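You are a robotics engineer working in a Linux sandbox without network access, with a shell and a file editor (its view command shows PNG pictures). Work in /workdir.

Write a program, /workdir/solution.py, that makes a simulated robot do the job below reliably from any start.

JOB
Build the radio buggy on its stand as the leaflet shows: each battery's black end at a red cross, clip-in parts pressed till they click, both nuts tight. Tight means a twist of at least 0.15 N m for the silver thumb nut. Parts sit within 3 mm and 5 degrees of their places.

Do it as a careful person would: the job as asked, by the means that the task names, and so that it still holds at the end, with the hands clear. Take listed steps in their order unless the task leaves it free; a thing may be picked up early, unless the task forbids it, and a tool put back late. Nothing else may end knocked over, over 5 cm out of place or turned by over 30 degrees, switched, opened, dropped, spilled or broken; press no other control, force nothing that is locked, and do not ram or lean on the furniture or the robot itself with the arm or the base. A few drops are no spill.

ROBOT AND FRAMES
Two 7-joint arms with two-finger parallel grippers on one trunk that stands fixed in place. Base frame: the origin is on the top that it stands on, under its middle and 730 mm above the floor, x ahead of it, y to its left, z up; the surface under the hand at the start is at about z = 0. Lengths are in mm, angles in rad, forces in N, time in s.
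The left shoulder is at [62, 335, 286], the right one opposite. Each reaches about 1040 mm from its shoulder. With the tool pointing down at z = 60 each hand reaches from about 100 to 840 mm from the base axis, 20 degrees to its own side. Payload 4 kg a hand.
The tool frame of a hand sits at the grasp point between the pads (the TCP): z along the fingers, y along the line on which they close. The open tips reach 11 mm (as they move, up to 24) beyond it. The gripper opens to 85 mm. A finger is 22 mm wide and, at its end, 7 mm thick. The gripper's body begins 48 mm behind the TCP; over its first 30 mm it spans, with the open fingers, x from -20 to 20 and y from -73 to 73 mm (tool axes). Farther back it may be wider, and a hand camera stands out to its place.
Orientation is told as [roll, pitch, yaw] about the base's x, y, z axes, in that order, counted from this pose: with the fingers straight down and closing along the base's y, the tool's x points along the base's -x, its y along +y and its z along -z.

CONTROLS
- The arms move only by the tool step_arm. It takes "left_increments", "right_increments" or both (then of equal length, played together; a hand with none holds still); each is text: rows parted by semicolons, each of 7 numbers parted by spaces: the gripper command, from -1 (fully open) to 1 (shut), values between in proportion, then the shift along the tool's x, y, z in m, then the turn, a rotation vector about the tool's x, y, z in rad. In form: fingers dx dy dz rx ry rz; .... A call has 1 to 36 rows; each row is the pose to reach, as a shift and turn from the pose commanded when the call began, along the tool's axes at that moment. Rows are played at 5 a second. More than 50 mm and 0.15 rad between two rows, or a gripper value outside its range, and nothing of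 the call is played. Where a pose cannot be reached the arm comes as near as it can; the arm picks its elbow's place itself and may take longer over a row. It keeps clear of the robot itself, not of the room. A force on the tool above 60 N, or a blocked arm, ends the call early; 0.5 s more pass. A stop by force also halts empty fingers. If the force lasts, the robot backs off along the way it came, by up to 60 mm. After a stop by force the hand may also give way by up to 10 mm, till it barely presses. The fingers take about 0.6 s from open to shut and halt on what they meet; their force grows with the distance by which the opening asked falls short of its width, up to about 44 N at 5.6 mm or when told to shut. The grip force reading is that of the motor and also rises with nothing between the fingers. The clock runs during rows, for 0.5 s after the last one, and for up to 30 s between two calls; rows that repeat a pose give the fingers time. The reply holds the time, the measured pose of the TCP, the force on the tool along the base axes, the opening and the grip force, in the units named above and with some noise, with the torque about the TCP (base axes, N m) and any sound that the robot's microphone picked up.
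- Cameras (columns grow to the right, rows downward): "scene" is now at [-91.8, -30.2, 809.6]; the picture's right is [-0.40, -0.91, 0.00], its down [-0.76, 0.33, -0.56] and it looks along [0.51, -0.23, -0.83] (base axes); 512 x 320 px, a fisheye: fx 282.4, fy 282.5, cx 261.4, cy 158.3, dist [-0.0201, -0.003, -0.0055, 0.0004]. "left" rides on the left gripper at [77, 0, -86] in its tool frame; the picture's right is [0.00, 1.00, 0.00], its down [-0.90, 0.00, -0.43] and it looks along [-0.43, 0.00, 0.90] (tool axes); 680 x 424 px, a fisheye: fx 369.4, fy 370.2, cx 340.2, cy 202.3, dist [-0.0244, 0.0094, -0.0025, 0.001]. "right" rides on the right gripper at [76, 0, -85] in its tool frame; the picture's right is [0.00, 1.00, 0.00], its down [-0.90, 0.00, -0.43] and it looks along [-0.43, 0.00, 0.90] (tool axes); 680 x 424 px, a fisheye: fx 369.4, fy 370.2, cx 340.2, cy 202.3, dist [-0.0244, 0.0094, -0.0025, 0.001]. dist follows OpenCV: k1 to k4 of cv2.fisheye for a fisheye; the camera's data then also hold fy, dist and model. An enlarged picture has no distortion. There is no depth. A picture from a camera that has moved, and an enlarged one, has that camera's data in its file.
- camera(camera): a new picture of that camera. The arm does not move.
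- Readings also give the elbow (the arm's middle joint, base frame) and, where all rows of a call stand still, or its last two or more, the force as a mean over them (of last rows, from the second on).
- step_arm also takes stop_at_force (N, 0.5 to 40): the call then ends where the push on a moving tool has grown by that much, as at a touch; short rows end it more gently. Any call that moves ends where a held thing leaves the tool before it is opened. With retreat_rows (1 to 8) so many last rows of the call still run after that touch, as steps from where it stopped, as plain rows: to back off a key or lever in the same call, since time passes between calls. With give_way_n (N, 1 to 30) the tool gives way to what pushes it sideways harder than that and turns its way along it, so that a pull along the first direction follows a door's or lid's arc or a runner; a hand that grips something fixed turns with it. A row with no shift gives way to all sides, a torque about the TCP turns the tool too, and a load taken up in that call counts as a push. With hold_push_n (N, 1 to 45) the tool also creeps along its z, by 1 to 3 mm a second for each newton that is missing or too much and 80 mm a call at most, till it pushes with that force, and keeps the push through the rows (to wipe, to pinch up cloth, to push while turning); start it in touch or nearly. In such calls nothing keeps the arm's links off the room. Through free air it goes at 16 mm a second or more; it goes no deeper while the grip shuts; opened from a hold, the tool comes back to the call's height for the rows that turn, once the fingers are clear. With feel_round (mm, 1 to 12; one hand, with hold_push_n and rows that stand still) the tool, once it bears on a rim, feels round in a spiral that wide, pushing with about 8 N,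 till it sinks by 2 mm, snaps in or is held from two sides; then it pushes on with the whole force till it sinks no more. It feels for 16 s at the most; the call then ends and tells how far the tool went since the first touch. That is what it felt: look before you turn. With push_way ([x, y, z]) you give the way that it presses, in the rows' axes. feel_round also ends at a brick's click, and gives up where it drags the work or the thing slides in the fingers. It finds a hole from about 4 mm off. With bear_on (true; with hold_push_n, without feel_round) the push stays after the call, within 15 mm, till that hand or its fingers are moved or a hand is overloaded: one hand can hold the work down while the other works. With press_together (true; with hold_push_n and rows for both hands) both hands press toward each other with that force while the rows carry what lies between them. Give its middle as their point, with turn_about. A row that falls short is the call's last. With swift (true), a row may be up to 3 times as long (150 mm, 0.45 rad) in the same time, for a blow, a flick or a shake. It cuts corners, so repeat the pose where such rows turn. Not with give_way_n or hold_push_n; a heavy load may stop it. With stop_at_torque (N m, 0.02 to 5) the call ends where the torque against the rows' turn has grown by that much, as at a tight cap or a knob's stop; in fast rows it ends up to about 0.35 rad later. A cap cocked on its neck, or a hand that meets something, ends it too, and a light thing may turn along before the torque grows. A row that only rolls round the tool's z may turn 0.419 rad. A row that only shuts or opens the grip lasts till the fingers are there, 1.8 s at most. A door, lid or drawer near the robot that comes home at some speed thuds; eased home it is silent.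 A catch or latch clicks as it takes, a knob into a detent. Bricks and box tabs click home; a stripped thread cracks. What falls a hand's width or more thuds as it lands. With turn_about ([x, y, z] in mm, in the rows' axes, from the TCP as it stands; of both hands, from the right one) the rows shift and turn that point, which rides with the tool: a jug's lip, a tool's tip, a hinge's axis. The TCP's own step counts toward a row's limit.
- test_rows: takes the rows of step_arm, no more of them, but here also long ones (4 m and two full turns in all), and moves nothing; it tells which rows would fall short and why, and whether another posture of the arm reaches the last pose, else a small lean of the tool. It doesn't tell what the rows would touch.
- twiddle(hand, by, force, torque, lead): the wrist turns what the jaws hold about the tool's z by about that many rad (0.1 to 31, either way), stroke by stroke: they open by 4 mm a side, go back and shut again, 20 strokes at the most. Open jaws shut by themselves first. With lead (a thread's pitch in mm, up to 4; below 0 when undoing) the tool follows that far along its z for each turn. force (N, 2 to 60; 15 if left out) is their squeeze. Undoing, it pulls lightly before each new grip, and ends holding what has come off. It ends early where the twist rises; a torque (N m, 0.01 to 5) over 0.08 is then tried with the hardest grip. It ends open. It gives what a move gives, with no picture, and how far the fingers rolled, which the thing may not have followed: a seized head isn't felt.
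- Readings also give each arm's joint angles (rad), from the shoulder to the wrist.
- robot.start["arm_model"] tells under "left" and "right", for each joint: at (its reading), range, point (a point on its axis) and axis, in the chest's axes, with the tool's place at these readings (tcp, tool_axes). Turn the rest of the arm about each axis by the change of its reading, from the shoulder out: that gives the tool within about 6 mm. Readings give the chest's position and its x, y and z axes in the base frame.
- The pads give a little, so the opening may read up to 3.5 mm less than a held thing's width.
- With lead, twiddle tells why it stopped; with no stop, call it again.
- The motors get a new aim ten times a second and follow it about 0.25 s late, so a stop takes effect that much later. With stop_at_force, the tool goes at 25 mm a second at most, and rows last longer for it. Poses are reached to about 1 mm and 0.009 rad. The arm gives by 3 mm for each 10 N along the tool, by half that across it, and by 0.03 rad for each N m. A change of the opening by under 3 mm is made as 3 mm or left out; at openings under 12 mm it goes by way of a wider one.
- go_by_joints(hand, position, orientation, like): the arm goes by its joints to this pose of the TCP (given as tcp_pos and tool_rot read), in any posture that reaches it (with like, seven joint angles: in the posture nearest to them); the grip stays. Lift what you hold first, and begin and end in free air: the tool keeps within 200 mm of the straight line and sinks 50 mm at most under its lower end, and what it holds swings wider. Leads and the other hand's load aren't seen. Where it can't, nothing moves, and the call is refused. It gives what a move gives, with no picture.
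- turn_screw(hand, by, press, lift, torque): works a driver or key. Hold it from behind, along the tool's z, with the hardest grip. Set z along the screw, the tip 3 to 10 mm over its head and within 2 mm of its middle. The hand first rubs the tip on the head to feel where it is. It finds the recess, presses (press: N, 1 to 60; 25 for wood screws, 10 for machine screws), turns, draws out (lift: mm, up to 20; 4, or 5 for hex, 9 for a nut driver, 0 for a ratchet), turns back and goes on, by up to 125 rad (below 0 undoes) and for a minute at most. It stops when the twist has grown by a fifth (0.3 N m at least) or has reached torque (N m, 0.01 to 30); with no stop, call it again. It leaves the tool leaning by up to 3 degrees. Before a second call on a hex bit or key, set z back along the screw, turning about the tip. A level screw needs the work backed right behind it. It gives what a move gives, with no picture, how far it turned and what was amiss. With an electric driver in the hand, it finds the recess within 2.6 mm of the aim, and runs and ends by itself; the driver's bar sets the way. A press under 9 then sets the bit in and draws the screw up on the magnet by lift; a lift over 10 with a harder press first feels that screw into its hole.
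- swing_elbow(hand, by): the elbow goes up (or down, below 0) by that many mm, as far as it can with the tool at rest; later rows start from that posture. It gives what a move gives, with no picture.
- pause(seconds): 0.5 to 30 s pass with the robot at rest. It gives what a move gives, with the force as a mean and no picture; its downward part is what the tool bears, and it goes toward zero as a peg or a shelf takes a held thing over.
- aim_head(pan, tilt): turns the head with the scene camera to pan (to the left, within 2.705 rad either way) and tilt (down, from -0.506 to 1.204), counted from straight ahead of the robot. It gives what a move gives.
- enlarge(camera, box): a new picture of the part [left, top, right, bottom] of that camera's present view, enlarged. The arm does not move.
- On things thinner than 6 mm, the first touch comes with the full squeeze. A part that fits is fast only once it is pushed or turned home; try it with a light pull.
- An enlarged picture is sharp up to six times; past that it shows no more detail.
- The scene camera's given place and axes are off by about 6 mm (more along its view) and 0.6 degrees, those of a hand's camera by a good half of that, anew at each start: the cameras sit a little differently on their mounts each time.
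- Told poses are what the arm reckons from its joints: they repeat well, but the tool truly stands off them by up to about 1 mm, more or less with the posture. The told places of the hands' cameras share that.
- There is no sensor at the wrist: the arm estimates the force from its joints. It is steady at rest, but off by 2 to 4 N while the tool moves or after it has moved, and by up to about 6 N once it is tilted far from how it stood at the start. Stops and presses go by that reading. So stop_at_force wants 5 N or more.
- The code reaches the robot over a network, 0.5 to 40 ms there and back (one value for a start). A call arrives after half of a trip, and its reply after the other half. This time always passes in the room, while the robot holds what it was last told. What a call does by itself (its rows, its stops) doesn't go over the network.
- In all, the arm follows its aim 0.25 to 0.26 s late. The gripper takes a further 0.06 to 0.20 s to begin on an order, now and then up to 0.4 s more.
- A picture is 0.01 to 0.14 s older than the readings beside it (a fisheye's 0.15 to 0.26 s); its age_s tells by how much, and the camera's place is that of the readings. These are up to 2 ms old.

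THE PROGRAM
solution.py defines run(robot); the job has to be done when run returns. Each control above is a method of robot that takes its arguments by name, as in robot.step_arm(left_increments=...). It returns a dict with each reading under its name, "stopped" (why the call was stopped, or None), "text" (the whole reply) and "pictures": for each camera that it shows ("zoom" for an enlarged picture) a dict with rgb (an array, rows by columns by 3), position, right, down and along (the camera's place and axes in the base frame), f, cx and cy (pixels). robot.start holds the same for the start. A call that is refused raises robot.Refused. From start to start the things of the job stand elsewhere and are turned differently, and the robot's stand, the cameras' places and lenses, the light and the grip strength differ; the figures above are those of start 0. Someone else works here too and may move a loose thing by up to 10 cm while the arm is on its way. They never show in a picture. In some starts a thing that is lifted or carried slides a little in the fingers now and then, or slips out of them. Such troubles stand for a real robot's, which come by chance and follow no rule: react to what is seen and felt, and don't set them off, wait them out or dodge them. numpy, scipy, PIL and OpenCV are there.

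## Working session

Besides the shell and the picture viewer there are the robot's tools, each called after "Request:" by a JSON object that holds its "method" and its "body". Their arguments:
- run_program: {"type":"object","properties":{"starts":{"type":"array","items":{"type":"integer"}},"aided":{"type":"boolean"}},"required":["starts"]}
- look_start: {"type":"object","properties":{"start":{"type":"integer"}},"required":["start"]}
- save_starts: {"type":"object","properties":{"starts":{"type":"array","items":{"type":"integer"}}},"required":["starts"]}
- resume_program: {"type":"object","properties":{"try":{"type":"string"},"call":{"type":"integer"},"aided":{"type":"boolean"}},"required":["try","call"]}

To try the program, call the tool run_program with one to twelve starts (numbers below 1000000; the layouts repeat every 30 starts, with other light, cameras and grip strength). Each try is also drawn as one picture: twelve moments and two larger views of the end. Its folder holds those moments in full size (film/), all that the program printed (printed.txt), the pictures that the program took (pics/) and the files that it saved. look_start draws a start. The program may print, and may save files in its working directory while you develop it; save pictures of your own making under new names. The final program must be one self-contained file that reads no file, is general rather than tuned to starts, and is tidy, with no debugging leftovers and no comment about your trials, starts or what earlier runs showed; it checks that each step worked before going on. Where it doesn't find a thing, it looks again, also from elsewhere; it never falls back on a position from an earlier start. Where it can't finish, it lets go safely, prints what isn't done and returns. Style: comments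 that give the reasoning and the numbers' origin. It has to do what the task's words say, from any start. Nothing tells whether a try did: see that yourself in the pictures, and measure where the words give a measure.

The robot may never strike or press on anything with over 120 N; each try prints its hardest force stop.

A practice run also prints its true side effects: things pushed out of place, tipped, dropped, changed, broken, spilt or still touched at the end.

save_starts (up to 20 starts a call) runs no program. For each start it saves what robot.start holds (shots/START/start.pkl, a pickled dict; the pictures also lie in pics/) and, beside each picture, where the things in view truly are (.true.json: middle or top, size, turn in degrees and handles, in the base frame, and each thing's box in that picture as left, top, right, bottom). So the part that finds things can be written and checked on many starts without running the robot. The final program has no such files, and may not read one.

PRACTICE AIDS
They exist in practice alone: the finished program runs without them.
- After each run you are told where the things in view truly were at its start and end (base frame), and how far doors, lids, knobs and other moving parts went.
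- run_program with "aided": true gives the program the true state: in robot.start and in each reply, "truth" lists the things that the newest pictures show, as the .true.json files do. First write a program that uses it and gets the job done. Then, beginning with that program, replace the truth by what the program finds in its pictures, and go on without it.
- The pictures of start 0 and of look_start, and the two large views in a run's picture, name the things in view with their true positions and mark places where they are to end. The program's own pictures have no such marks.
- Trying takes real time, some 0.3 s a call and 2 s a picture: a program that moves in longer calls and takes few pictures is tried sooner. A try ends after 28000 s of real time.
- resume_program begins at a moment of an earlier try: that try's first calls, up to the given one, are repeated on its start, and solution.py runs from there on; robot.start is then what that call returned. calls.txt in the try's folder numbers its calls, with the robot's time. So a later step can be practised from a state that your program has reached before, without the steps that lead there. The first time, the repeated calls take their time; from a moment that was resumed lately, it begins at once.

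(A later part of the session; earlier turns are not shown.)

```bash
cd /workdir; cat src/b_models.py
```

```text
# ---------------------------------------------------------------- the kit, as measured in enlarged pictures

# Typical colours, with the light's colour cast taken out.
COLOURS = {
    'table': (151, 139, 101), 'mat': (84, 119, 96), 'wood': (150, 119, 85), 'grey': (127, 128, 130),
    'blue': (54, 90, 148), 'green': (78, 146, 86), 'purple': (110, 76, 136), 'red': (180, 74, 64),
    'orange': (168, 94, 40), 'yellow': (118, 94, 30), 'black': (54, 53, 52), 'white': (188, 186, 179),
    'paper': (164, 160, 151), 'steel': (117, 115, 110), 'brass': (111, 91, 42), 'silver': (181, 179, 174),
    'mirror': (116, 107, 77), 'hole': (19, 19, 18), 'robot': (31, 31, 30),
}
PAINTS = list(COLOURS)
LOG_COLOURS = np.log(np.array(list(COLOURS.values()), float) + 6)
# These may show any brightness and take on the colour of what is near them.
SHINY = np.isin(PAINTS, ('steel', 'brass', 'hole', 'mirror', 'silver', 'robot'))
BOTH = (-1, 1)

# Places along the chassis, whose frame has its origin on the middle of its floor and x to the front.
DECK = 32.0                             # the floor's height over the table
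AXLES, POSTS = (-82, 82), (-44, 60)
BAY_MIDDLE = -8
BAYS = (-17.75, 17.75, 0)               # the middle one last: its neighbours then guide it in


def chassis_pieces():
    def rib(xs, ys, height):
        return box(xs, ys, (0, height), 'grey', (1.2, 0.7, 0.7))

    pieces = [box((-118, 118), (-28, 28), (-4, 0), 'grey'), box((-126, 126), (-25, 25), (-DECK, -4), 'wood'),
              box((-74, -58), (-19.3, 6.3), (0, 3), 'grey'),
              rib((-76, -74), (-17, 4), 6.1), rib((-58, -56), (-17, 4), 6.1),
              rib((-70.7, -61.3), (-20.8, -19.3), 6.1), rib((-70.7, -61.3), (6.3, 7.8), 6.1)]
    for s in BOTH:
        pieces += [box((s * 118.4, s * 124.4), (-20, 20), (-4, 0), 'wood'),
                   box((s * 126, s * 147), (-12, 12), (-DECK, 2 - DECK), 'steel'),
                   box((-45, 45), (s * 28.4, s * 34.4), (-DECK, 5), 'wood'),
                   box((BAY_MIDDLE + s * 25.7, BAY_MIDDLE + s * 28.8), (-28, 28), (0, 12), 'grey', (1.5, 1, 0.1)),
                   rib((38 + s * 12.4, 38 + s * 14.5), (-20.4, 20.4), 4.6),
                   rib((23.5, 52.5), (s * 18.3, s * 20.4), 4.6),
                   rib((-110.4 + s * 4.2, -110.4 + s * 6.6), (-12.5, 12.5), 12),
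                   rib((-117, -103.8), (s * 10.2, s * 12.5), 12),
                   rib((-76 + s * 23.4, -76 + s * 25.5), (-22.5, 22.5), 3.7),
                   rib((82 + s * 14.4, 82 + s * 16.5), (-22.5, 22.5), 3.7),
                   lathe(2, [(0, 3), (8, 3), (11, 1.3)], 'grey', (110, s * 14), 16)]
        for x in AXLES:
            pieces.append(box((x - 8, x + 8), (s * 21, s * 27), (0, 11), 'grey'))
            pieces += [box((x + t * 2.4, x + t * 8), (s * 21, s * 27), (0, 18), 'grey', (2.5, 1.5, 1.5)) for t in BOTH]
        pieces += [box((-28, 12), (s * y - 1.5, s * y + 1.5), (0, 7.4), 'grey', (1.5, 1, 1)) for y in (8.87, 26.6)]
        pieces += [box((36, 40), (s * y - 1.25, s * y + 1.25), (0, 0.2), 'brass') for y in (3, 9)]
    for x in POSTS:
        pieces += [lathe(2, [(0, 4.1), (32, 4.1)], 'grey', (x, 0), 16),
                   lathe(2, [(32, 2.4), (47, 2.4), (48, 1.6)], 'steel', (x, 0), 16)]
    for y in BAYS:
        pieces += [box((8 - a, 8 + a), (y - b, y + b), (0, 0.15), 'red') for a, b in ((5, 1.2), (1.2, 5))]
    return pieces


def motor_pieces():
    # A circle of 20 mm with two flats 15.5 mm apart.
    arc = np.linspace(-0.887, 0.887, 7)
    outline = 10 * np.vstack([s * np.c_[np.sin(arc), np.cos(arc)] for s in BOTH])
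    return [prism(1, outline, (-12.6, -8), 'red'), prism(1, outline, (-8, 12.3), 'steel'),
            lathe(1, [(12.3, 1), (15.2, 1)], 'steel', sides=8), lathe(1, [(15.2, 4.9), (21.4, 4.9)], 'brass', sides=16)]


def axle_pieces():
    pieces = [lathe(1, [(-28, 2), (28, 2)], 'steel', sides=16)]
    for s in BOTH:
        pieces += [lathe(1, [(s * 27.6, 4.3), (s * 29, 5.6), (s * 34, 5.6)], 'yellow', sides=16),
                   lathe(1, [(s * 34, 19.5), (s * 36.5, 23.5), (s * 51.5, 23.5), (s * 54, 19.5)], 'black', sides=20),
                   lathe(1, [(s * 33.9, 14.5), (s * 54.1, 15)], 'yellow', sides=16)]
    return pieces


def cap_pieces(half, height, paint):
    """The gearbox cover and the axle clamp: a roof on two legs, with a block over each bearing."""
    pieces = [box((-half, half), (-27, 27), (height - 3, height), paint, (0.7, 0.7, 0.7))]
    for s in BOTH:
        pieces += [box((-half, half), (s * 21.2, s * 27), (18.2, height - 3), paint),
                   box((s * (half - 3), s * half), (-20.1, 20.1), (0, height - 3), paint)]
    return pieces


def body_pieces():
    def slab(outline, paint):
        return np.array([(x, s * y, z) for x, y, z in outline for s in BOTH], float), paint

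    pieces = [box((-101, 99), (-28, 28), (0, 2.5), 'red'),
              slab([(-26.5, 20.5, 2.5), (44, 20.5, 2.5), (44, 20.5, 4.5), (-26.5, 20.5, 4.5),
                    (-14, 19.8, 20.7), (23, 19.8, 20.7)], 'red'),
              slab([(99, 25.7, 2.5), (99, 25.7, 0), (119, 25.7, -10.2), (118, 25.7, -12)], 'red'),
              slab([(27.5, 16.4, 17.5), (41.6, 16.4, 6.7), (26.5, 16.4, 16.5), (40.6, 16.4, 5.7)], 'black'),
              lathe(2, [(2.5, 5.6), (11.6, 5.6)], 'black', (-76, 13), 16)]
    for s in BOTH:
        pieces += [prism(1, [(-49, 0), (51.5, 0), (46, -12), (-43.5, -12)], (s * 26, s * 28), 'red'),
                   box((67.7, 98.6), (s * 2.7, s * 9.3), (2.5, 2.7), 'white'),
                   box((-11.4, 19.4), (s * 2.7, s * 9.3), (20.7, 20.9), 'white')]
    return pieces + [lathe(2, [(2.5, 2.8), (2.6, 2.8)], 'hole', (x, 0), 16) for x in POSTS]


def jaw_pieces(gap):
    """The palm and the fingers with their links, in the tool's frame."""
    tip, y = tip_reach(gap), gap / 2
    pieces = [prism(0, [(-20, -48), (20, -48), (43, -80), (43, -100), (-43, -100), (-43, -80)], (-20, 20), 'robot')]
    for s in BOTH:
        pieces += [box((-11, 11), (s * y, s * (y + 7.3)), (tip - 37.5, tip), 'robot'),
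                   box((-7.7, 7.7), (s * (y + 1), s * (y + 12.5)), (tip - 45, tip - 6.5), 'robot'),
                   prism(0, [(s * a, b) for a, b in ((y + 2, tip - 38), (y + 14, tip - 38), (y + 32, tip - 47),
                                                     (62 + y / 6, -66 - y / 2), (40, -96), (8, -80))], (-14, 14), 'robot'),
                   prism(0, [(s * a, b) for a, b in ((y + 1, tip - 46), (y + 14, tip - 40), (20, -84), (6, -80))],
                         (-19.7, 19.7), 'robot')]
    return pieces


def tip_reach(gap):
    """How far the finger tips stand beyond the TCP: 11 mm when open and 24 mm when shut, on links of 57.5 mm."""
    return np.sqrt(57.5 ** 2 - (gap / 2 - 5.7) ** 2) - 33.1


@functools.cache
def jaws(gap):
    """What a hand's camera sees of that hand."""
    return Solid(jaw_pieces(gap))


@functools.cache
def gripper(gap):
    """The whole hand: jaws, wrist, the camera on its stalk and the two housings."""
    return Solid(jaw_pieces(gap) + [
        lathe(2, [(-90, 38), (-190, 46)], 'robot', sides=8),
        prism(1, [(30, -112), (62, -90), (84, -82), (97, -108), (35, -128)], (-14, 14), 'robot'),
        box((30, 74), (-47, 47), (-163, -139), 'robot'), box((-52, -30), (-18, 18), (-124, -80), 'robot')])


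CHASSIS = Solid(chassis_pieces())
BUILDING_SPACE = Solid([box((-125, 125), (-70, 70), (-DECK, 0), 'table')])
BATTERY_RACK = Solid([box((-30, 30), (-75, 75), (0, 10), 'wood')] + [
    box((s * 17, s * 23), (y + t * 6.3, y + t * 9.1), (10, 12.3), 'wood') for s in BOTH for t in BOTH for y in (-50, 0, 50)])
AERIAL_RACK = Solid([box((-22, 22), (-84.5, 135), (0, 10), 'wood'),
                     lathe(2, [(10, 7.7), (20, 7.7)], 'wood', sides=16), lathe(2, [(19, 5.9), (20.1, 5.9)], 'hole', sides=16),
                     box((-14, 14), (-62, -46.5), (10, 24), 'wood'), box((-11, 11), (-59, -49.5), (23, 24.1), 'hole'),
                     *(lathe(2, [(10, 1.8), (19, 1.8)], 'steel', (0, y), 8) for y in (55, 112))])
# The leaflet is an A3 card that leans back on a prop; its origin is the middle of its lower edge.
LEAFLET = Solid([prism(1, [(0, 0), (134, 265), (193, 0)], (-210, 210), 'paper')])


class Hold:
    """Two opposite faces that the pads can take, at these two places along an axis of the part.

    enough: the area in mm2 that the pads should cover. within: limits on the part's z for that area.
    squash: how much the faces give in the grip. bite: how much further the tips have to go, lest a round part be squeezed out.
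    firm: false for a last resort, by which the part cannot be pushed home.
    """

    def __init__(self, axis, span, enough, within=(-np.inf, np.inf), squash=0, bite=0, firm=True):
        self.axis, self.span, self.enough, self.within = axis, span, enough, within
        self.squash, self.bite, self.firm = squash, bite, firm
        self.width = span[1] - span[0]
        self.gap = self.width - squash
        self.least_gap = max(self.gap - 4, self.gap / 3)      # the pads give by up to 3.5 mm; below this they are empty

    def patch(self, solid):
        """Points, one to the mm2, midway between the faces wherever both are there."""
        across = [np.arange(solid.low[k] + 0.5, solid.high[k]) for k in range(3) if k != self.axis]
        grid = np.array(list(itertools.product(*across)))
        both = [solid.clearance(np.insert(grid, self.axis, end, axis=1)) < 0
                for end in (self.span[0] + 0.3, self.span[1] - 0.3)]
        points = np.insert(grid[both[0] & both[1]], self.axis, np.mean(self.span), axis=1)
        return points[(points[:, 2] >= self.within[0]) & (points[:, 2] <= self.within[1])]


class Kind:
    """A sort of part: its shape, how it can be held, how it can lie, and the turns that leave it the same.

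    downs: the part's directions that can point down when it lies on the table, the usual one first.
    least_support: the share of its edges that a picture has to show before it is believed.
    family: a kind that it may be taken for from afar.
    """

    def __init__(self, name, pieces, holds, downs, half_turn=None, round_about=None, least_support=0.55, family=None):
        self.name, self.solid, self.holds, self.round_about = name, Solid(pieces), holds, round_about
        self.least_support, self.family = least_support, family or self
        self.twins = [np.eye(4)] if round_about is None else [turn(round_about * a) for a in STEPS]
        if half_turn is not None:
            self.twins += [turn(half_turn * np.pi) @ twin for twin in self.twins]
        self.rests = [self.resting(unit(down)) for down in downs]
        self.lyings = [pose for rest in self.rests for pose in self.turned(rest)]

    def resting(self, down):
        """The pose on the table, with the middle over the origin."""
        pose = (swing(down, -Z) if down[2] < 0.99 else turn(X * np.pi)) @ shift(-self.solid.middle)
        return shift(-Z * carry(pose, self.solid.corners)[:, 2].min()) @ pose

    def turned(self, rest):
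        """A resting pose turned round the vertical in steps, until it looks the same again."""
        twins = rest[:3, :3] @ np.array(self.twins)[:, :3, :3]
        poses = [turn(Z * yaw) @ rest for yaw in STEPS]
        return [rest, *itertools.takewhile(lambda pose: np.abs(twins - pose[:3, :3]).max((1, 2)).min() > 0.05, poses[1:])]


class Part(Thing):
    def __init__(self, kind, pose):
        super().__init__(kind.solid, pose)
        self.kind, self.support = kind, 0.0

    def rests_like(self, rest):
        return any((self.pose @ twin)[2, :3] @ rest[2, :3] > 0.95 for twin in self.kind.twins)

    def overlaps(self, other):
        """Whether the two take up so much of the same room that they cannot both be there."""
        return any((a.clearance(carry(b.pose, b.solid.skin(4))) < 1.5).mean() > 0.25 for a, b in ((self, other), (other, self)))

    def pose_like(self, goal):
        """Of the poses that leave the part as it is, the one turned most like the goal."""
        pose = min((self.pose @ twin for twin in self.kind.twins), key=lambda pose: apart(pose, goal)[1])
        axis = self.kind.round_about
        return pose if axis is None else pose @ turn(axis * (rotvec(inv(pose) @ goal) @ axis))


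STEPS = np.radians(np.arange(0, 360, 15))
MOTOR = Kind('motor', motor_pieces(), [Hold(1, (-12.6, 21.4), 65), Hold(0, (-7.75, 7.75), 150), Hold(2, (-10, 10), 50)],
             [X, -Z, -Y], half_turn=Y)
# A squeezed tyre takes the whole axle out of shape. Across the tread that does no harm; across its width it would.
AXLE_HOLDS = [Hold(0, (-23.5, 23.5), 80, squash=15.5)]
REAR_AXLE = Kind('rear axle', axle_pieces() + [lathe(1, [(9, 12.1), (15, 12.1)], 'white', sides=20)], AXLE_HOLDS,
                 [-Z, Y, -Y], round_about=Y)
FRONT_AXLE = Kind('front axle', axle_pieces(), AXLE_HOLDS, [-Z, Y], half_turn=Z, round_about=Y, family=REAR_AXLE)
COVER = Kind('gearbox cover', cap_pieces(23, 29, 'blue'), [Hold(0, (-23, 23), 200), Hold(1, (-27, 27), 150)],
             [-Z, X, Z, Y, (0, 18.2, -6.9)], half_turn=Z)
CLAMP = Kind('axle clamp', cap_pieces(14, 23, 'green'), [Hold(0, (-14, 14), 180), Hold(1, (-27, 27), 60)],
             [-Z, X, Z, (0, 18.2, -6.9)], half_turn=Z)
BATTERY = Kind('battery', [lathe(0, [(-25, 6.3), (-24.3, 7)], 'steel'), lathe(0, [(23.3, 7), (24, 6.3)], 'steel'),
                           lathe(0, [(-24.3, 7), (9, 7)], 'orange'), lathe(0, [(9, 7), (23.3, 7)], 'black'),
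                           lathe(0, [(24, 2.5), (25.2, 2.5)], 'steel', sides=12)],
               [Hold(1, (-7, 7), 60, bite=2.5), Hold(0, (-25, 25.2), 17, firm=False)], [-Z, -X], round_about=X)
BUMPER = Kind('bumper', [prism(2, [(-9, -31), (9.2, -31), (16, -23.5), (19, 0), (16, 23.5), (9.2, 31), (-9, 31)], (0, 14), 'black'),
                         *(lathe(2, [(-0.1, 3.3), (14.1, 3.3)], 'hole', (0, s * 14), 16) for s in BOTH)],
              [Hold(1, (-31, 31), 90), Hold(2, (0, 14), 200), Hold(0, (-9, 19), 50)], [-Z, Z, -X, Y, -Y])
RECEIVER = Kind('receiver', [box((-12, 12), (-18, 18), (0, 17), 'purple'), box((-8, 8), (-14, 14), (17, 17.2), 'white')],
                [Hold(1, (-18, 18), 180), Hold(0, (-12, 12), 180), Hold(2, (0, 17), 180)], [-Z, X, Y, Z], half_turn=Z)
BODY = Kind('body', body_pieces(), [Hold(1, (-28, 28), 180)], [-Z, Z, Y, -Y])
# The nut's fluted sides mirror the table, so only edges tell it from a shadow. Fingers on more than the top 8 mm would hit the cabin as they turn it.
NUT = Kind('thumb nut', [lathe(2, [(0, 6.5), (16, 6.5)], 'mirror'), lathe(2, [(16, 12.6), (27.8, 12.6)], 'mirror'),
                         lathe(2, [(27.8, 12.6), (28, 12.6)], 'silver'), lathe(2, [(-0.1, 2.7), (28.1, 2.7)], 'hole', sides=16)],
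           [Hold(1, (-12.6, 12.6), 28, (21, 28))], [-Z, X, Z, (16, 0, -6.3)], round_about=Z, least_support=0.72)
WING = Kind('wing', [box((-4, 4), (-10, 10), (0, 56), 'black'), box((-15.5, 15.5), (-42, 42), (56, 59.7), 'white'),
                     *(box((-16.5, 16.5), (s * 42, s * 44.2), (50.5, 66), 'black') for s in BOTH)],
            [Hold(1, (-10, 10), 100, (0, 50)), Hold(0, (-4, 4), 200, (0, 50)), Hold(1, (42, 44.2), 90, firm=False)],
            [(50.5, 0, -12.5), X, Z], half_turn=Z)
AERIAL = Kind('aerial', [lathe(2, [(0, 1.5), (1, 2.2), (8, 2.2)], 'black', sides=12),
                         lathe(2, [(8, 5.9), (24, 5.9), (30, 2.5)], 'black', sides=16), lathe(2, [(30, 1.45), (85, 1.45)], 'steel', sides=12),
                         lathe(2, [(82.5, 1.6), (84.5, 4), (88.5, 4), (91, 1.9)], 'yellow', sides=16)],
              [Hold(1, (-5.9, 5.9), 40)], [-Z, (76, 0, 1.9)], round_about=Z)
```

```bash
cd /workdir; cat src/c_vision.py
```

```text
# ---------------------------------------------------------------- fitting models to pictures

class View:
    """An enlarged picture (so a plain pinhole one) with the pose of its camera."""

    def __init__(self, picture, mount=None):
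        self.rgb = picture['rgb']
        right, along = unit(picture['right']), unit(picture['along'])
        right = unit(right - along * (right @ along))
        self.told = frame(right, np.cross(along, right), along, picture['position'])
        self.f = picture['f']
        # Pixel centres are at whole numbers here, at halves in the camera's data.
        self.centre = np.array([picture['cx'], picture['cy']]) - 0.5
        self.mount = Mount() if mount is None else mount
        self.size = np.array(self.rgb.shape[1::-1])
        self.cover = []     # parts of the robot that stand in the picture
        # In logarithms, light level and colour cast drop out of every difference.
        self.log = np.log(cv2.GaussianBlur(self.rgb.astype(np.float32), (0, 0), 0.9) + 6)

    @property
    def pose(self):
        return self.told @ self.mount.offset

    def pixels(self, points):
        local = carry(inv(self.pose), points)
        return self.centre + self.f * local[..., :2] / np.maximum(local[..., 2:], 1)

    def rays(self, pixels):
        """Rays through pixels, of unit depth."""
        flat = (np.asarray(pixels, float) - self.centre) / self.f
        return np.concatenate([flat, np.ones_like(flat[..., :1])], -1) @ self.pose[:3, :3].T

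    def on_level(self, pixels, z):
        rays, origin = self.rays(pixels), self.pose[:3, 3]
        return origin + rays * (z - origin[2]) / np.minimum(rays[..., 2:], -1e-3)

    def sees(self, pixels, border=0):
        return ((pixels >= border) & (pixels <= self.size - 1 - border)).all(-1)

    def cast(self, things, pixels):
        """Depth and paint of the nearest of the things at each pixel; the table where there is none."""
        rays, origin = self.rays(pixels), self.pose[:3, 3]
        depth, paint = np.full(len(rays), np.inf), np.full(len(rays), PAINTS.index('table'))
        for thing in things:
            off = np.linalg.norm(np.cross(unit(rays), thing.middle - origin), axis=1)
            near = np.flatnonzero(off < thing.solid.radius)
            if len(near):
                reach, its_paint = thing.cast(origin, rays[near])
                closer = reach < depth[near]
                depth[near[closer]], paint[near[closer]] = reach[closer], its_paint[closer]
        return depth, paint


class Mount:
    """How a camera truly sits relative to its told pose, and the gains that take the colour cast out of its pictures."""

    def __init__(self):
        self.offset, self.gains = np.eye(4), np.ones(3)


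def sample(image, pixels):
    pixels = pixels.astype(np.float32)
    return cv2.remap(image, pixels[..., 0], pixels[..., 1], cv2.INTER_LINEAR, borderMode=cv2.BORDER_REPLICATE)


def stress_hue(steps):
    """Log colour steps with the change of hue stressed: shadows and shading change only brightness."""
    grey = steps.mean(-1, keepdims=True)
    return (grey + 2.5 * (steps - grey)) / np.sqrt(3)


class Edges:
    """Points on the visible edges of a thing, each with the picture's edges that lie near it.

    Offsets are in mm at the point's distance, along the edge's normal in the picture.
    """

    def __init__(self, view, thing, others, reach, count=400):
        solid, eye = thing.solid, view.pose[:3, 3]
        ends = solid.corners[solid.ends]
        facing = np.einsum('esk,ek->es', solid.sides, carry(inv(thing.pose), eye) - ends[:, 0]) > 0
        drawn = (facing[:, 0] != facing[:, 1]) | (facing.all(1) & solid.creased)
        at = view.pixels(carry(thing.pose, ends))
        drawn &= ((at.max(1) > 0) & (at.min(1) < view.size)).all(1)
        drawn = np.flatnonzero(drawn)
        self.count = 0
        if not len(drawn):
            return
        length = np.linalg.norm(ends[drawn, 1] - ends[drawn, 0], axis=1).sum()
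        edge, share = solid.along_edges(drawn, max(0.5, length / (2 * count)))
        direction = unit(ends[edge, 1] - ends[edge, 0]) @ thing.pose[:3, :3].T
        points = carry(thing.pose, ends[edge, 0] + share[:, None] * (ends[edge, 1] - ends[edge, 0]))
        pixels = view.pixels(points)
        tangent = view.pixels(points + direction) - pixels
        depth = (points - eye) @ view.pose[:3, 2]
        scale = view.f / np.maximum(depth, 1)
        keep = np.flatnonzero(view.sees(pixels, 4) & (depth > 20) & (np.linalg.norm(tangent, axis=1) > 0.25 * scale))
        scene = [thing, *(other for other in others if other is not thing), *view.cover]
        keep = keep[view.cast(scene, pixels[keep])[0] > depth[keep] - 0.4]
        self.count = len(keep)
        if not self.count:
            return
        self.points = points[keep]
        self.pixels, tangent, scale = pixels[keep], unit(tangent[keep]), scale[keep, None]
        self.normal = tangent[:, ::-1] * (1, -1)
        # How the offset changes when the point moves, and when all faces of the thing move outwards.
        flat = (self.pixels - view.centre) / view.f
        self.slope = np.c_[self.normal, -(self.normal * flat).sum(1)] @ view.pose[:3, :3].T
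        a, b = solid.sides[edge[keep]].transpose(1, 0, 2) @ thing.pose[:3, :3].T
        self.growth_slope = (self.slope * (a + b)).sum(1) / np.maximum(1 + (a * b).sum(1), 0.5)
        before, after = (view.cast(scene, self.pixels + side * 0.25 * scale * self.normal)[1] for side in (-1, 1))
        self.paints = np.c_[before, after]
        self._find_steps(view, tangent, scale, reach)

    def _find_steps(self, view, tangent, scale, reach):
        half = int(np.clip(reach * np.median(scale), 3, 60)) + 2
        across = np.arange(-half, half + 1)[None, :, None] * self.normal[:, None]
        profile = np.mean([sample(view.log, self.pixels[:, None] + across + t * tangent[:, None])
                           for t in (-3, -1.5, 0, 1.5, 3)], axis=0)
        steps = stress_hue(profile[:, 2:] - profile[:, :-2])
        strength = np.linalg.norm(steps, axis=2)
        # Between two paints the step must go the way that their colours lead one to expect.
        before, after = self.paints.T
        expected = stress_hue(LOG_COLOURS[after] - LOG_COLOURS[before])
        self.telling = (np.linalg.norm(expected, axis=1) > 0.35) & ~SHINY[before] & ~SHINY[after]
        agreeing = np.einsum('nsk,nk->ns', steps, unit(expected)).clip(0)
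        strength = np.where(self.telling[:, None], agreeing ** 2 / (strength + 1e-6) + 0.1 * strength, strength)
        left, here, right = strength[:, :-2], strength[:, 1:-1], strength[:, 2:]
        peaks = np.where((here > left) & (here >= right), here, 0)
        best = np.argsort(-peaks, axis=1)[:, :8]
        left, here, right, peaks = (np.take_along_axis(a, best, 1) for a in (left, here, right, peaks))
        fine = (0.5 * (left - right) / np.minimum(left - 2 * here + right, -1e-6)).clip(-0.5, 0.5)
        self.offsets = (best - (half - 2) + fine) / scale
        # Grain and wood texture make steps of up to about 0.03; real edges 0.1 and more.
        self.trust = peaks ** 2 / (peaks ** 2 + 0.06 ** 2) * (0.5 + 0.5 * peaks / (peaks.max(1, keepdims=True) + 1e-6))
        self.trust *= np.where(before != after, 1, 0.6)[:, None]
        self.pixel_size = 1 / scale[:, 0]

    def match(self, predicted, blur):
        """Each point's likely offset and the weight it deserves, if it lies near the predicted offset."""
        blur = np.maximum(blur, 0.7 * self.pixel_size)[:, None]
        odds = self.trust * np.exp(-0.5 * ((self.offsets - predicted[:, None]) / blur) ** 2)
        total = odds.sum(1)
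        return (odds * self.offsets).sum(1) / (total + 1e-9), total / (total + 0.15)

    def slopes(self, origin):
        """How the offsets change with three shifts, three turns about the origin, and growth."""
        return np.c_[self.slope, np.cross(self.points - origin, self.slope), self.growth_slope]

    def support(self):
        """The share of the points between two paints that have a clear edge of the picture on them."""
        blur = np.maximum(0.4, 1.2 * self.pixel_size)[:, None]
        found = (self.trust * np.exp(-0.5 * (self.offsets / blur) ** 2)).max(1).clip(0, 0.6) / 0.6
        weight = np.where(self.paints[:, 0] != self.paints[:, 1], 1, 0.25)
        return found @ weight / weight.sum()


def solve_edges(terms, stiffness, pull, reach):
    """The step in the unknowns that best lays the models' edges on the pictures' edges.

    terms: (Edges, slopes of their offsets by the unknowns). The prior, a stiffness matrix, draws the
    step towards pull. Matching starts as wide as the reach and narrows, so that no single wrong edge decides.
    """
    step = np.zeros(len(pull))
    for blur in np.geomspace(reach / 2, min(0.2, reach / 2), 10):
        normal, side = stiffness.copy(), stiffness @ pull
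        for edges, slopes in terms:
            offsets, weights = edges.match(slopes @ step, blur)
            # Errors along one edge go together, so a view counts like some 40 points of 0.15 mm each.
            weights = weights * min(1, 40 / edges.count) / 0.15 ** 2
            normal += slopes.T @ (slopes * weights[:, None])
            side += slopes.T @ (weights * offsets)
        step = np.linalg.solve(normal, side)
    return step


def fit(views, thing, others, doubt, reaches=(3, 1.2, 0.6), axes=None):
    """Refines the thing's pose; returns how well the pictures' edges support it, from 0 to 1.

    doubt: how far its middle may be off and how far it may be turned, along the given axes (the base's by default).
    others: what else may be in sight.
    """
    centred = shift(thing.solid.middle)
    start = thing.pose @ centred
    basis = np.eye(7)
    if axes is not None:
        basis[:6, :6] = np.kron(np.eye(2), axes[:3, :3])
    # Model errors and blur make a thing look some 0.2 mm stouter or slimmer, which must not be taken for its distance.
    stiffness = basis @ np.diag(np.r_[doubt, 0.2] ** -2) @ basis.T
    for reach in (*reaches, None):
        found = [Edges(view, thing, others, reach or 1) for view in views]
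        found = [edges for edges in found if edges.count > 10]
        if not found:
            return 0.0
        if reach is None:
            return float(np.mean([edges.support() for edges in found]))
        pose = thing.pose @ centred
        pull = np.r_[start[:3, 3] - pose[:3, 3], rotvec(start @ inv(pose)), 0]
        terms = [(edges, edges.slopes(pose[:3, 3])) for edges in found]
        thing.pose = nudged(pose, solve_edges(terms, stiffness, pull, reach)[:6]) @ inv(centred)


def solve_mount(shots, guess):
    """A hand camera's offset and the level chassis' pose, from (told camera pose, chassis as that camera sees it) pairs."""
    def poses(v):
        return shift(v[:3]) @ turn(v[3:6]), nudged(guess, np.r_[v[6:9], 0, 0, v[9]])

    def misfit(v):
        offset, chassis = poses(v)
        errors = [inv(chassis) @ told @ offset @ seen for told, seen in shots]
        # The arm's own reckoning is good to about 0.5 mm, a fitted tilt to 0.005 rad; the cameras sit some 4 mm and 0.006 rad off.
        return np.r_[np.concatenate([np.r_[e[:3, 3] / 0.5, rotvec(e) / 0.005] for e in errors]),
                     v[:3] / 4, v[3:6] / 0.006, v[6:8] / 10, (chassis[2, 3] - DECK) / 0.5]

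    return poses(least_squares(misfit, np.zeros(10), x_scale='jac').x)
```

```bash
cd /workdir; cat src/d_arm.py
```

```text
# ---------------------------------------------------------------- the arms

TOOL_DOWN = np.diag([-1.0, 1.0, -1.0, 1.0])     # the tool's pose at roll = pitch = yaw = 0
FULL_GAP = 85.0
# Balls along the upper arm, forearm and wrist, as shares of shoulder, elbow, wrist and TCP; and their radii.
ARM_BALLS = np.array([(1 - s, s, 0, 0) for s in np.linspace(0.2, 1, 8)] + [(0, 1 - s, s, 0) for s in np.linspace(0.15, 1, 7)]
                     + [(0, 0, 1 - s, s) for s in (0.15, 0.3)])
ARM_RADII = np.repeat([58, 50, 50], [8, 7, 2])
BALL = unit([v for v in itertools.product((-1, 0, 1), repeat=3) if any(v)])


class Trouble(Exception):
    """A step did not work out."""


class Hopeless(Exception):
    """Trying again is of no use."""


class Chain:
    """Kinematics of one arm, from robot.start['arm_model']."""

    def __init__(self, start, name):
        model = start['arm_model'][name]
        chest = frame(*start['chest axes'], start['chest position'])
        self.at = np.array(model['at'])
        self.limit = np.array(model['range'])
        self.points = carry(chest, model['point'])
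        self.axes = unit(np.array(model['axis']) @ chest[:3, :3].T)
        self.tool = chest @ frame(*model['tool_axes'], model['tcp'])
        # With all joints at zero the arm stands upright, its axes along z and y in turn.
        self.upright_tool, points, axes = (a[0] for a in self.forward(np.zeros(7)))
        self.signs = np.sign(axes.sum(1))
        self.shoulder = np.r_[points[0, :2], points[1, 2]]
        self.upper, self.fore = points[3, 2] - points[1, 2], points[5, 2] - points[3, 2]
        self.wrist_to_tcp = self.upright_tool[2, 3] - points[5, 2]

    def forward(self, joints):
        """For each row of joint angles: the tool's pose, and a point on each joint's axis, and that axis."""
        joints = np.atleast_2d(joints)
        n = len(joints)
        turns = Rotation.from_rotvec(((joints - self.at)[..., None] * self.axes).reshape(-1, 3))
        turns = turns.as_matrix().reshape(n, 7, 3, 3)
        T = np.tile(np.eye(4), (n, 1, 1))
        points, axes = np.empty((n, 7, 3)), np.empty((n, 7, 3))
        for i in range(7):
            R = T[:, :3, :3].copy()
            points[:, i], axes[:, i] = R @ self.points[i] + T[:, :3, 3], R @ self.axes[i]
            T[:, :3, :3] = R @ turns[:, i]
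            T[:, :3, 3] = points[:, i] - T[:, :3, :3] @ self.points[i]
        return T @ self.tool, points, axes

    def posture(self, pose, swivel=0.0, flipped=False, care=1.0):
        """Joint angles for a pose with the elbow up, or swivelled from there; None if a joint is near its end.

        flipped: with the forearm rolled by half a turn and the wrist bent the other way. care: scales the margins.
        """
        line = pose[:3, 3] - self.wrist_to_tcp * pose[:3, 2] - self.shoulder
        span = np.linalg.norm(line)
        bend = (span ** 2 - self.upper ** 2 - self.fore ** 2) / (2 * self.upper * self.fore)
        if abs(bend) > 0.96 - 0.03 * care:
            return None
        bend = np.arccos(bend)
        lift = np.arctan2(self.fore * np.sin(bend), self.upper + self.fore * np.cos(bend))
        bearing = np.arctan2(line[1], line[0])
        upper = turn(Z * bearing) @ turn(Y * np.arccos(line[2] / span)) @ turn(Z * swivel) @ turn(-Y * lift)
        first = zyz(upper)
        if abs(wrapped(first[0] - bearing)) > np.pi / 2:
            first = wrapped(np.array([first[0] + np.pi, -first[1], first[2] + np.pi]))
        last = zyz((upper @ turn(Y * bend))[:3, :3].T @ pose[:3, :3] @ self.upright_tool[:3, :3].T)
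        joints = np.r_[first, bend, last] * self.signs
        if flipped:
            joints[4:] = wrapped(np.array([joints[4] + np.pi, -joints[5], joints[6] + np.pi]))
        # The margins leave room for small corrections; a straight wrist would make those slow and wide.
        spare = np.minimum(joints - self.limit[:, 0], self.limit[:, 1] - joints)
        if (spare / care < (0.15, 0.1, 0.15, 0.06, 0.15, 0.08, 0.15)).any() or abs(joints[5]) < 0.15 * care:
            return None
        return joints


def zyz(R):
    middle = np.arccos(np.clip(R[2, 2], -1, 1))
    return np.array([np.arctan2(R[1, 2], R[0, 2]), middle, np.arctan2(R[2, 1], -R[2, 0])])


def wrapped(angle):
    return (angle + np.pi) % (2 * np.pi) - np.pi


class Session:
    """The robot with its latest readings."""

    def __init__(self, robot):
        self.robot, self.reading = robot, robot.start
        self.sounds = []

    def heard(self, reply):
        for line in re.findall(r'heard: (.*)', reply.get('text', '')):
            self.sounds += re.findall(r'snap|pop', line)
        return reply

    def call(self, control, **arguments):
        self.reading = self.heard(getattr(self.robot, control)(**arguments))
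        return self.reading

    def enlarge(self, camera, box_, mount=None):
        reply = self.heard(self.robot.enlarge(camera=camera, box=[int(round(v)) for v in box_]))
        return View(reply['pictures']['zoom'], mount)


class Hand:
    """One arm with its gripper and camera."""

    def __init__(self, session, name):
        self.session, self.name = session, name
        self.chain = Chain(session.robot.start, name)
        self.mount = Mount()
        self.lens = session.robot.start['pictures'][name]
        self.told_camera = inv(self.pose) @ View(self.lens).told
        self.aim, self.asked_gap = self.pose, FULL_GAP      # as commanded
        self.resting = self.joints      # its posture while the other arm works

    def read(self, key):
        return np.array(self.session.reading[f'{self.name}_{key}'], float)

    @property
    def pose(self):
        T = np.eye(4)
        T[:3, :3] = Rotation.from_euler('xyz', self.read('tool_rot')).as_matrix()
        return shift(self.read('tcp_pos')) @ T @ TOOL_DOWN

    @property
    def joints(self):
        return self.read('joint angles')

    @property
    def gap(self):
        return float(self.read('finger_gap'))

    @property
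    def camera(self):
        """The camera's pose in the tool's frame."""
        return self.told_camera @ self.mount.offset

    def play(self, poses, **options):
        """Plays poses as rows, which count from the commanded pose."""
        back, grip = inv(self.aim), 1 - 2 * self.asked_gap / FULL_GAP
        steps = [back @ pose for pose in poses]
        rows = ';'.join(' '.join(f'{v:.6f}' for v in (grip, *step[:3, 3] / 1000, *rotvec(step))) for step in steps)
        reply = self.session.call('step_arm', **{f'{self.name}_increments': rows}, **options)
        # The joints move in steps of 0.1 degrees, so the measured pose scatters by 0.2 mm round the commanded one,
        # which is the better guide. Only where a call has not gone as told is the commanded pose unknown.
        distance, angle = apart(poses[-1], self.pose)
        if distance > 1.5 or angle > 0.02 or reply['stopped']:
            self.aim = self.pose
        else:
            self.aim = shift(0.25 * (self.pose - poses[-1])[:3, 3]) @ poses[-1]
        return reply

    def slide(self, goal, speed=120, **options):
        """Goes straight to the goal at this speed in mm/s; rows last 0.2 s."""
        distance, angle = apart(self.aim, goal)
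        count = int(np.clip(np.ceil(max(distance / (0.2 * speed), angle / 0.1)), 1, 35))
        return self.play([between(self.aim, goal, k / count) for k in range(1, count + 1)] + [goal], **options)

    def feel(self, goal, force, speed=10):
        """Slides towards the goal until it meets this force; tells whether it did."""
        return self.slide(goal, speed, stop_at_force=force)['stopped'] is not None

    def set_gap(self, gap):
        self.asked_gap = float(np.clip(gap, 0, FULL_GAP))
        # Rubber that gives in the grip is taken for a lost part, which ends the call early.
        for _ in range(3):
            if not self.play([self.aim] * 2)['stopped']:
                break

    def go(self, joints, splits=2):
        """Moves all joints evenly to these angles.

        Where the tool would stray by 200 mm or sag by 50 mm, the robot picks a detour that cannot be foreseen,
        or refuses. So a way is halved until it stays far from both.
        """
        poses = self.chain.forward(np.linspace(self.joints, joints, 9))[0]
        way, pose = poses[:, :3, 3], poses[-1]
        stray = np.linalg.norm(way - np.linspace(way[0], way[-1], 9), axis=1).max()
        if stray < 100 and way[:, 2].min() > way[[0, -1], 2].min() - 25:
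            orientation = Rotation.from_matrix((pose @ TOOL_DOWN)[:3, :3]).as_euler('xyz')
            try:
                reply = self.session.call('go_by_joints', hand=self.name, position=pose[:3, 3].tolist(),
                                          orientation=orientation.tolist(), like=joints.tolist())
            except self.session.robot.Refused as refusal:
                if not splits:
                    raise Trouble(refusal) from None
                splits -= 1
            else:
                self.aim = pose if apart(pose, self.pose)[0] < 1.5 else self.pose
                note('went', self.name, np.abs(self.joints - joints).max(), self.pose[:3, 3], 'took', DEV.took, 'at', self.joints)
                if reply['stopped']:
                    raise Trouble(reply['stopped'])
                return
        self.go((self.joints + joints) / 2, splits)
        self.go(joints, splits)

    def look(self, points):
        """An enlarged picture that takes in these points, as far as the camera sees them."""
        view = self.session.enlarge(self.name, box_round(self.lens, self.pose @ self.camera, points), self.mount)
        # The camera's told pose wanders by a millimetre against the tool's, though the two are bolted together.
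        view.told = self.pose @ self.told_camera
        view.cover = [Thing(jaws(round(self.gap)), self.pose)]
        return view

    def pose_to_see(self, point, bearing, tilt, distance, above=0):
        """The tool's pose from which the camera sees the point, along a line tilted from straight down towards the bearing.

        above: the angle by which the point lies above the picture's middle, away from the fingers.
        """
        along = np.array([np.sin(tilt) * np.cos(bearing), np.sin(tilt) * np.sin(bearing), -np.cos(tilt)])
        right = np.array([-np.sin(bearing), np.cos(bearing), 0])
        return frame(right, np.cross(along, right), along, point - distance * along) @ turn(-X * above) @ inv(self.camera)

    def balls(self, joints):
        """For each posture, the tool's pose and the centres of balls that fill the arm from shoulder to gripper."""
        tools, points, _ = self.chain.forward(joints)
        wrist = tools[:, :3, 3] - self.chain.wrist_to_tcp * tools[:, :3, 2]
        ends = np.stack([np.broadcast_to(self.chain.shoulder, wrist.shape), points[:, 3], wrist, tools[:, :3, 3]], 1)
        return tools, ARM_BALLS @ ends


def box_round(lens, camera, points):
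    """The box of a fisheye picture that holds the points. Its pixels count angles; the distortion is too small to matter."""
    local = carry(inv(camera), points)
    off = np.arctan2(np.linalg.norm(local[:, :2], axis=1), local[:, 2])
    size = np.array(lens['rgb'].shape[1::-1])
    pixels = np.clip((lens['cx'], lens['cy']) + lens['f'] * off[:, None] * unit(local[:, :2]), 0, size)
    # Enlarging more than six times shows no more detail.
    half = np.maximum(np.ptp(pixels, axis=0) / 2, size[0] / 12)
    centre = np.clip((pixels.min(0) + pixels.max(0)) / 2, half, size - half)
    return [*(centre - half), *(centre + half)]
```

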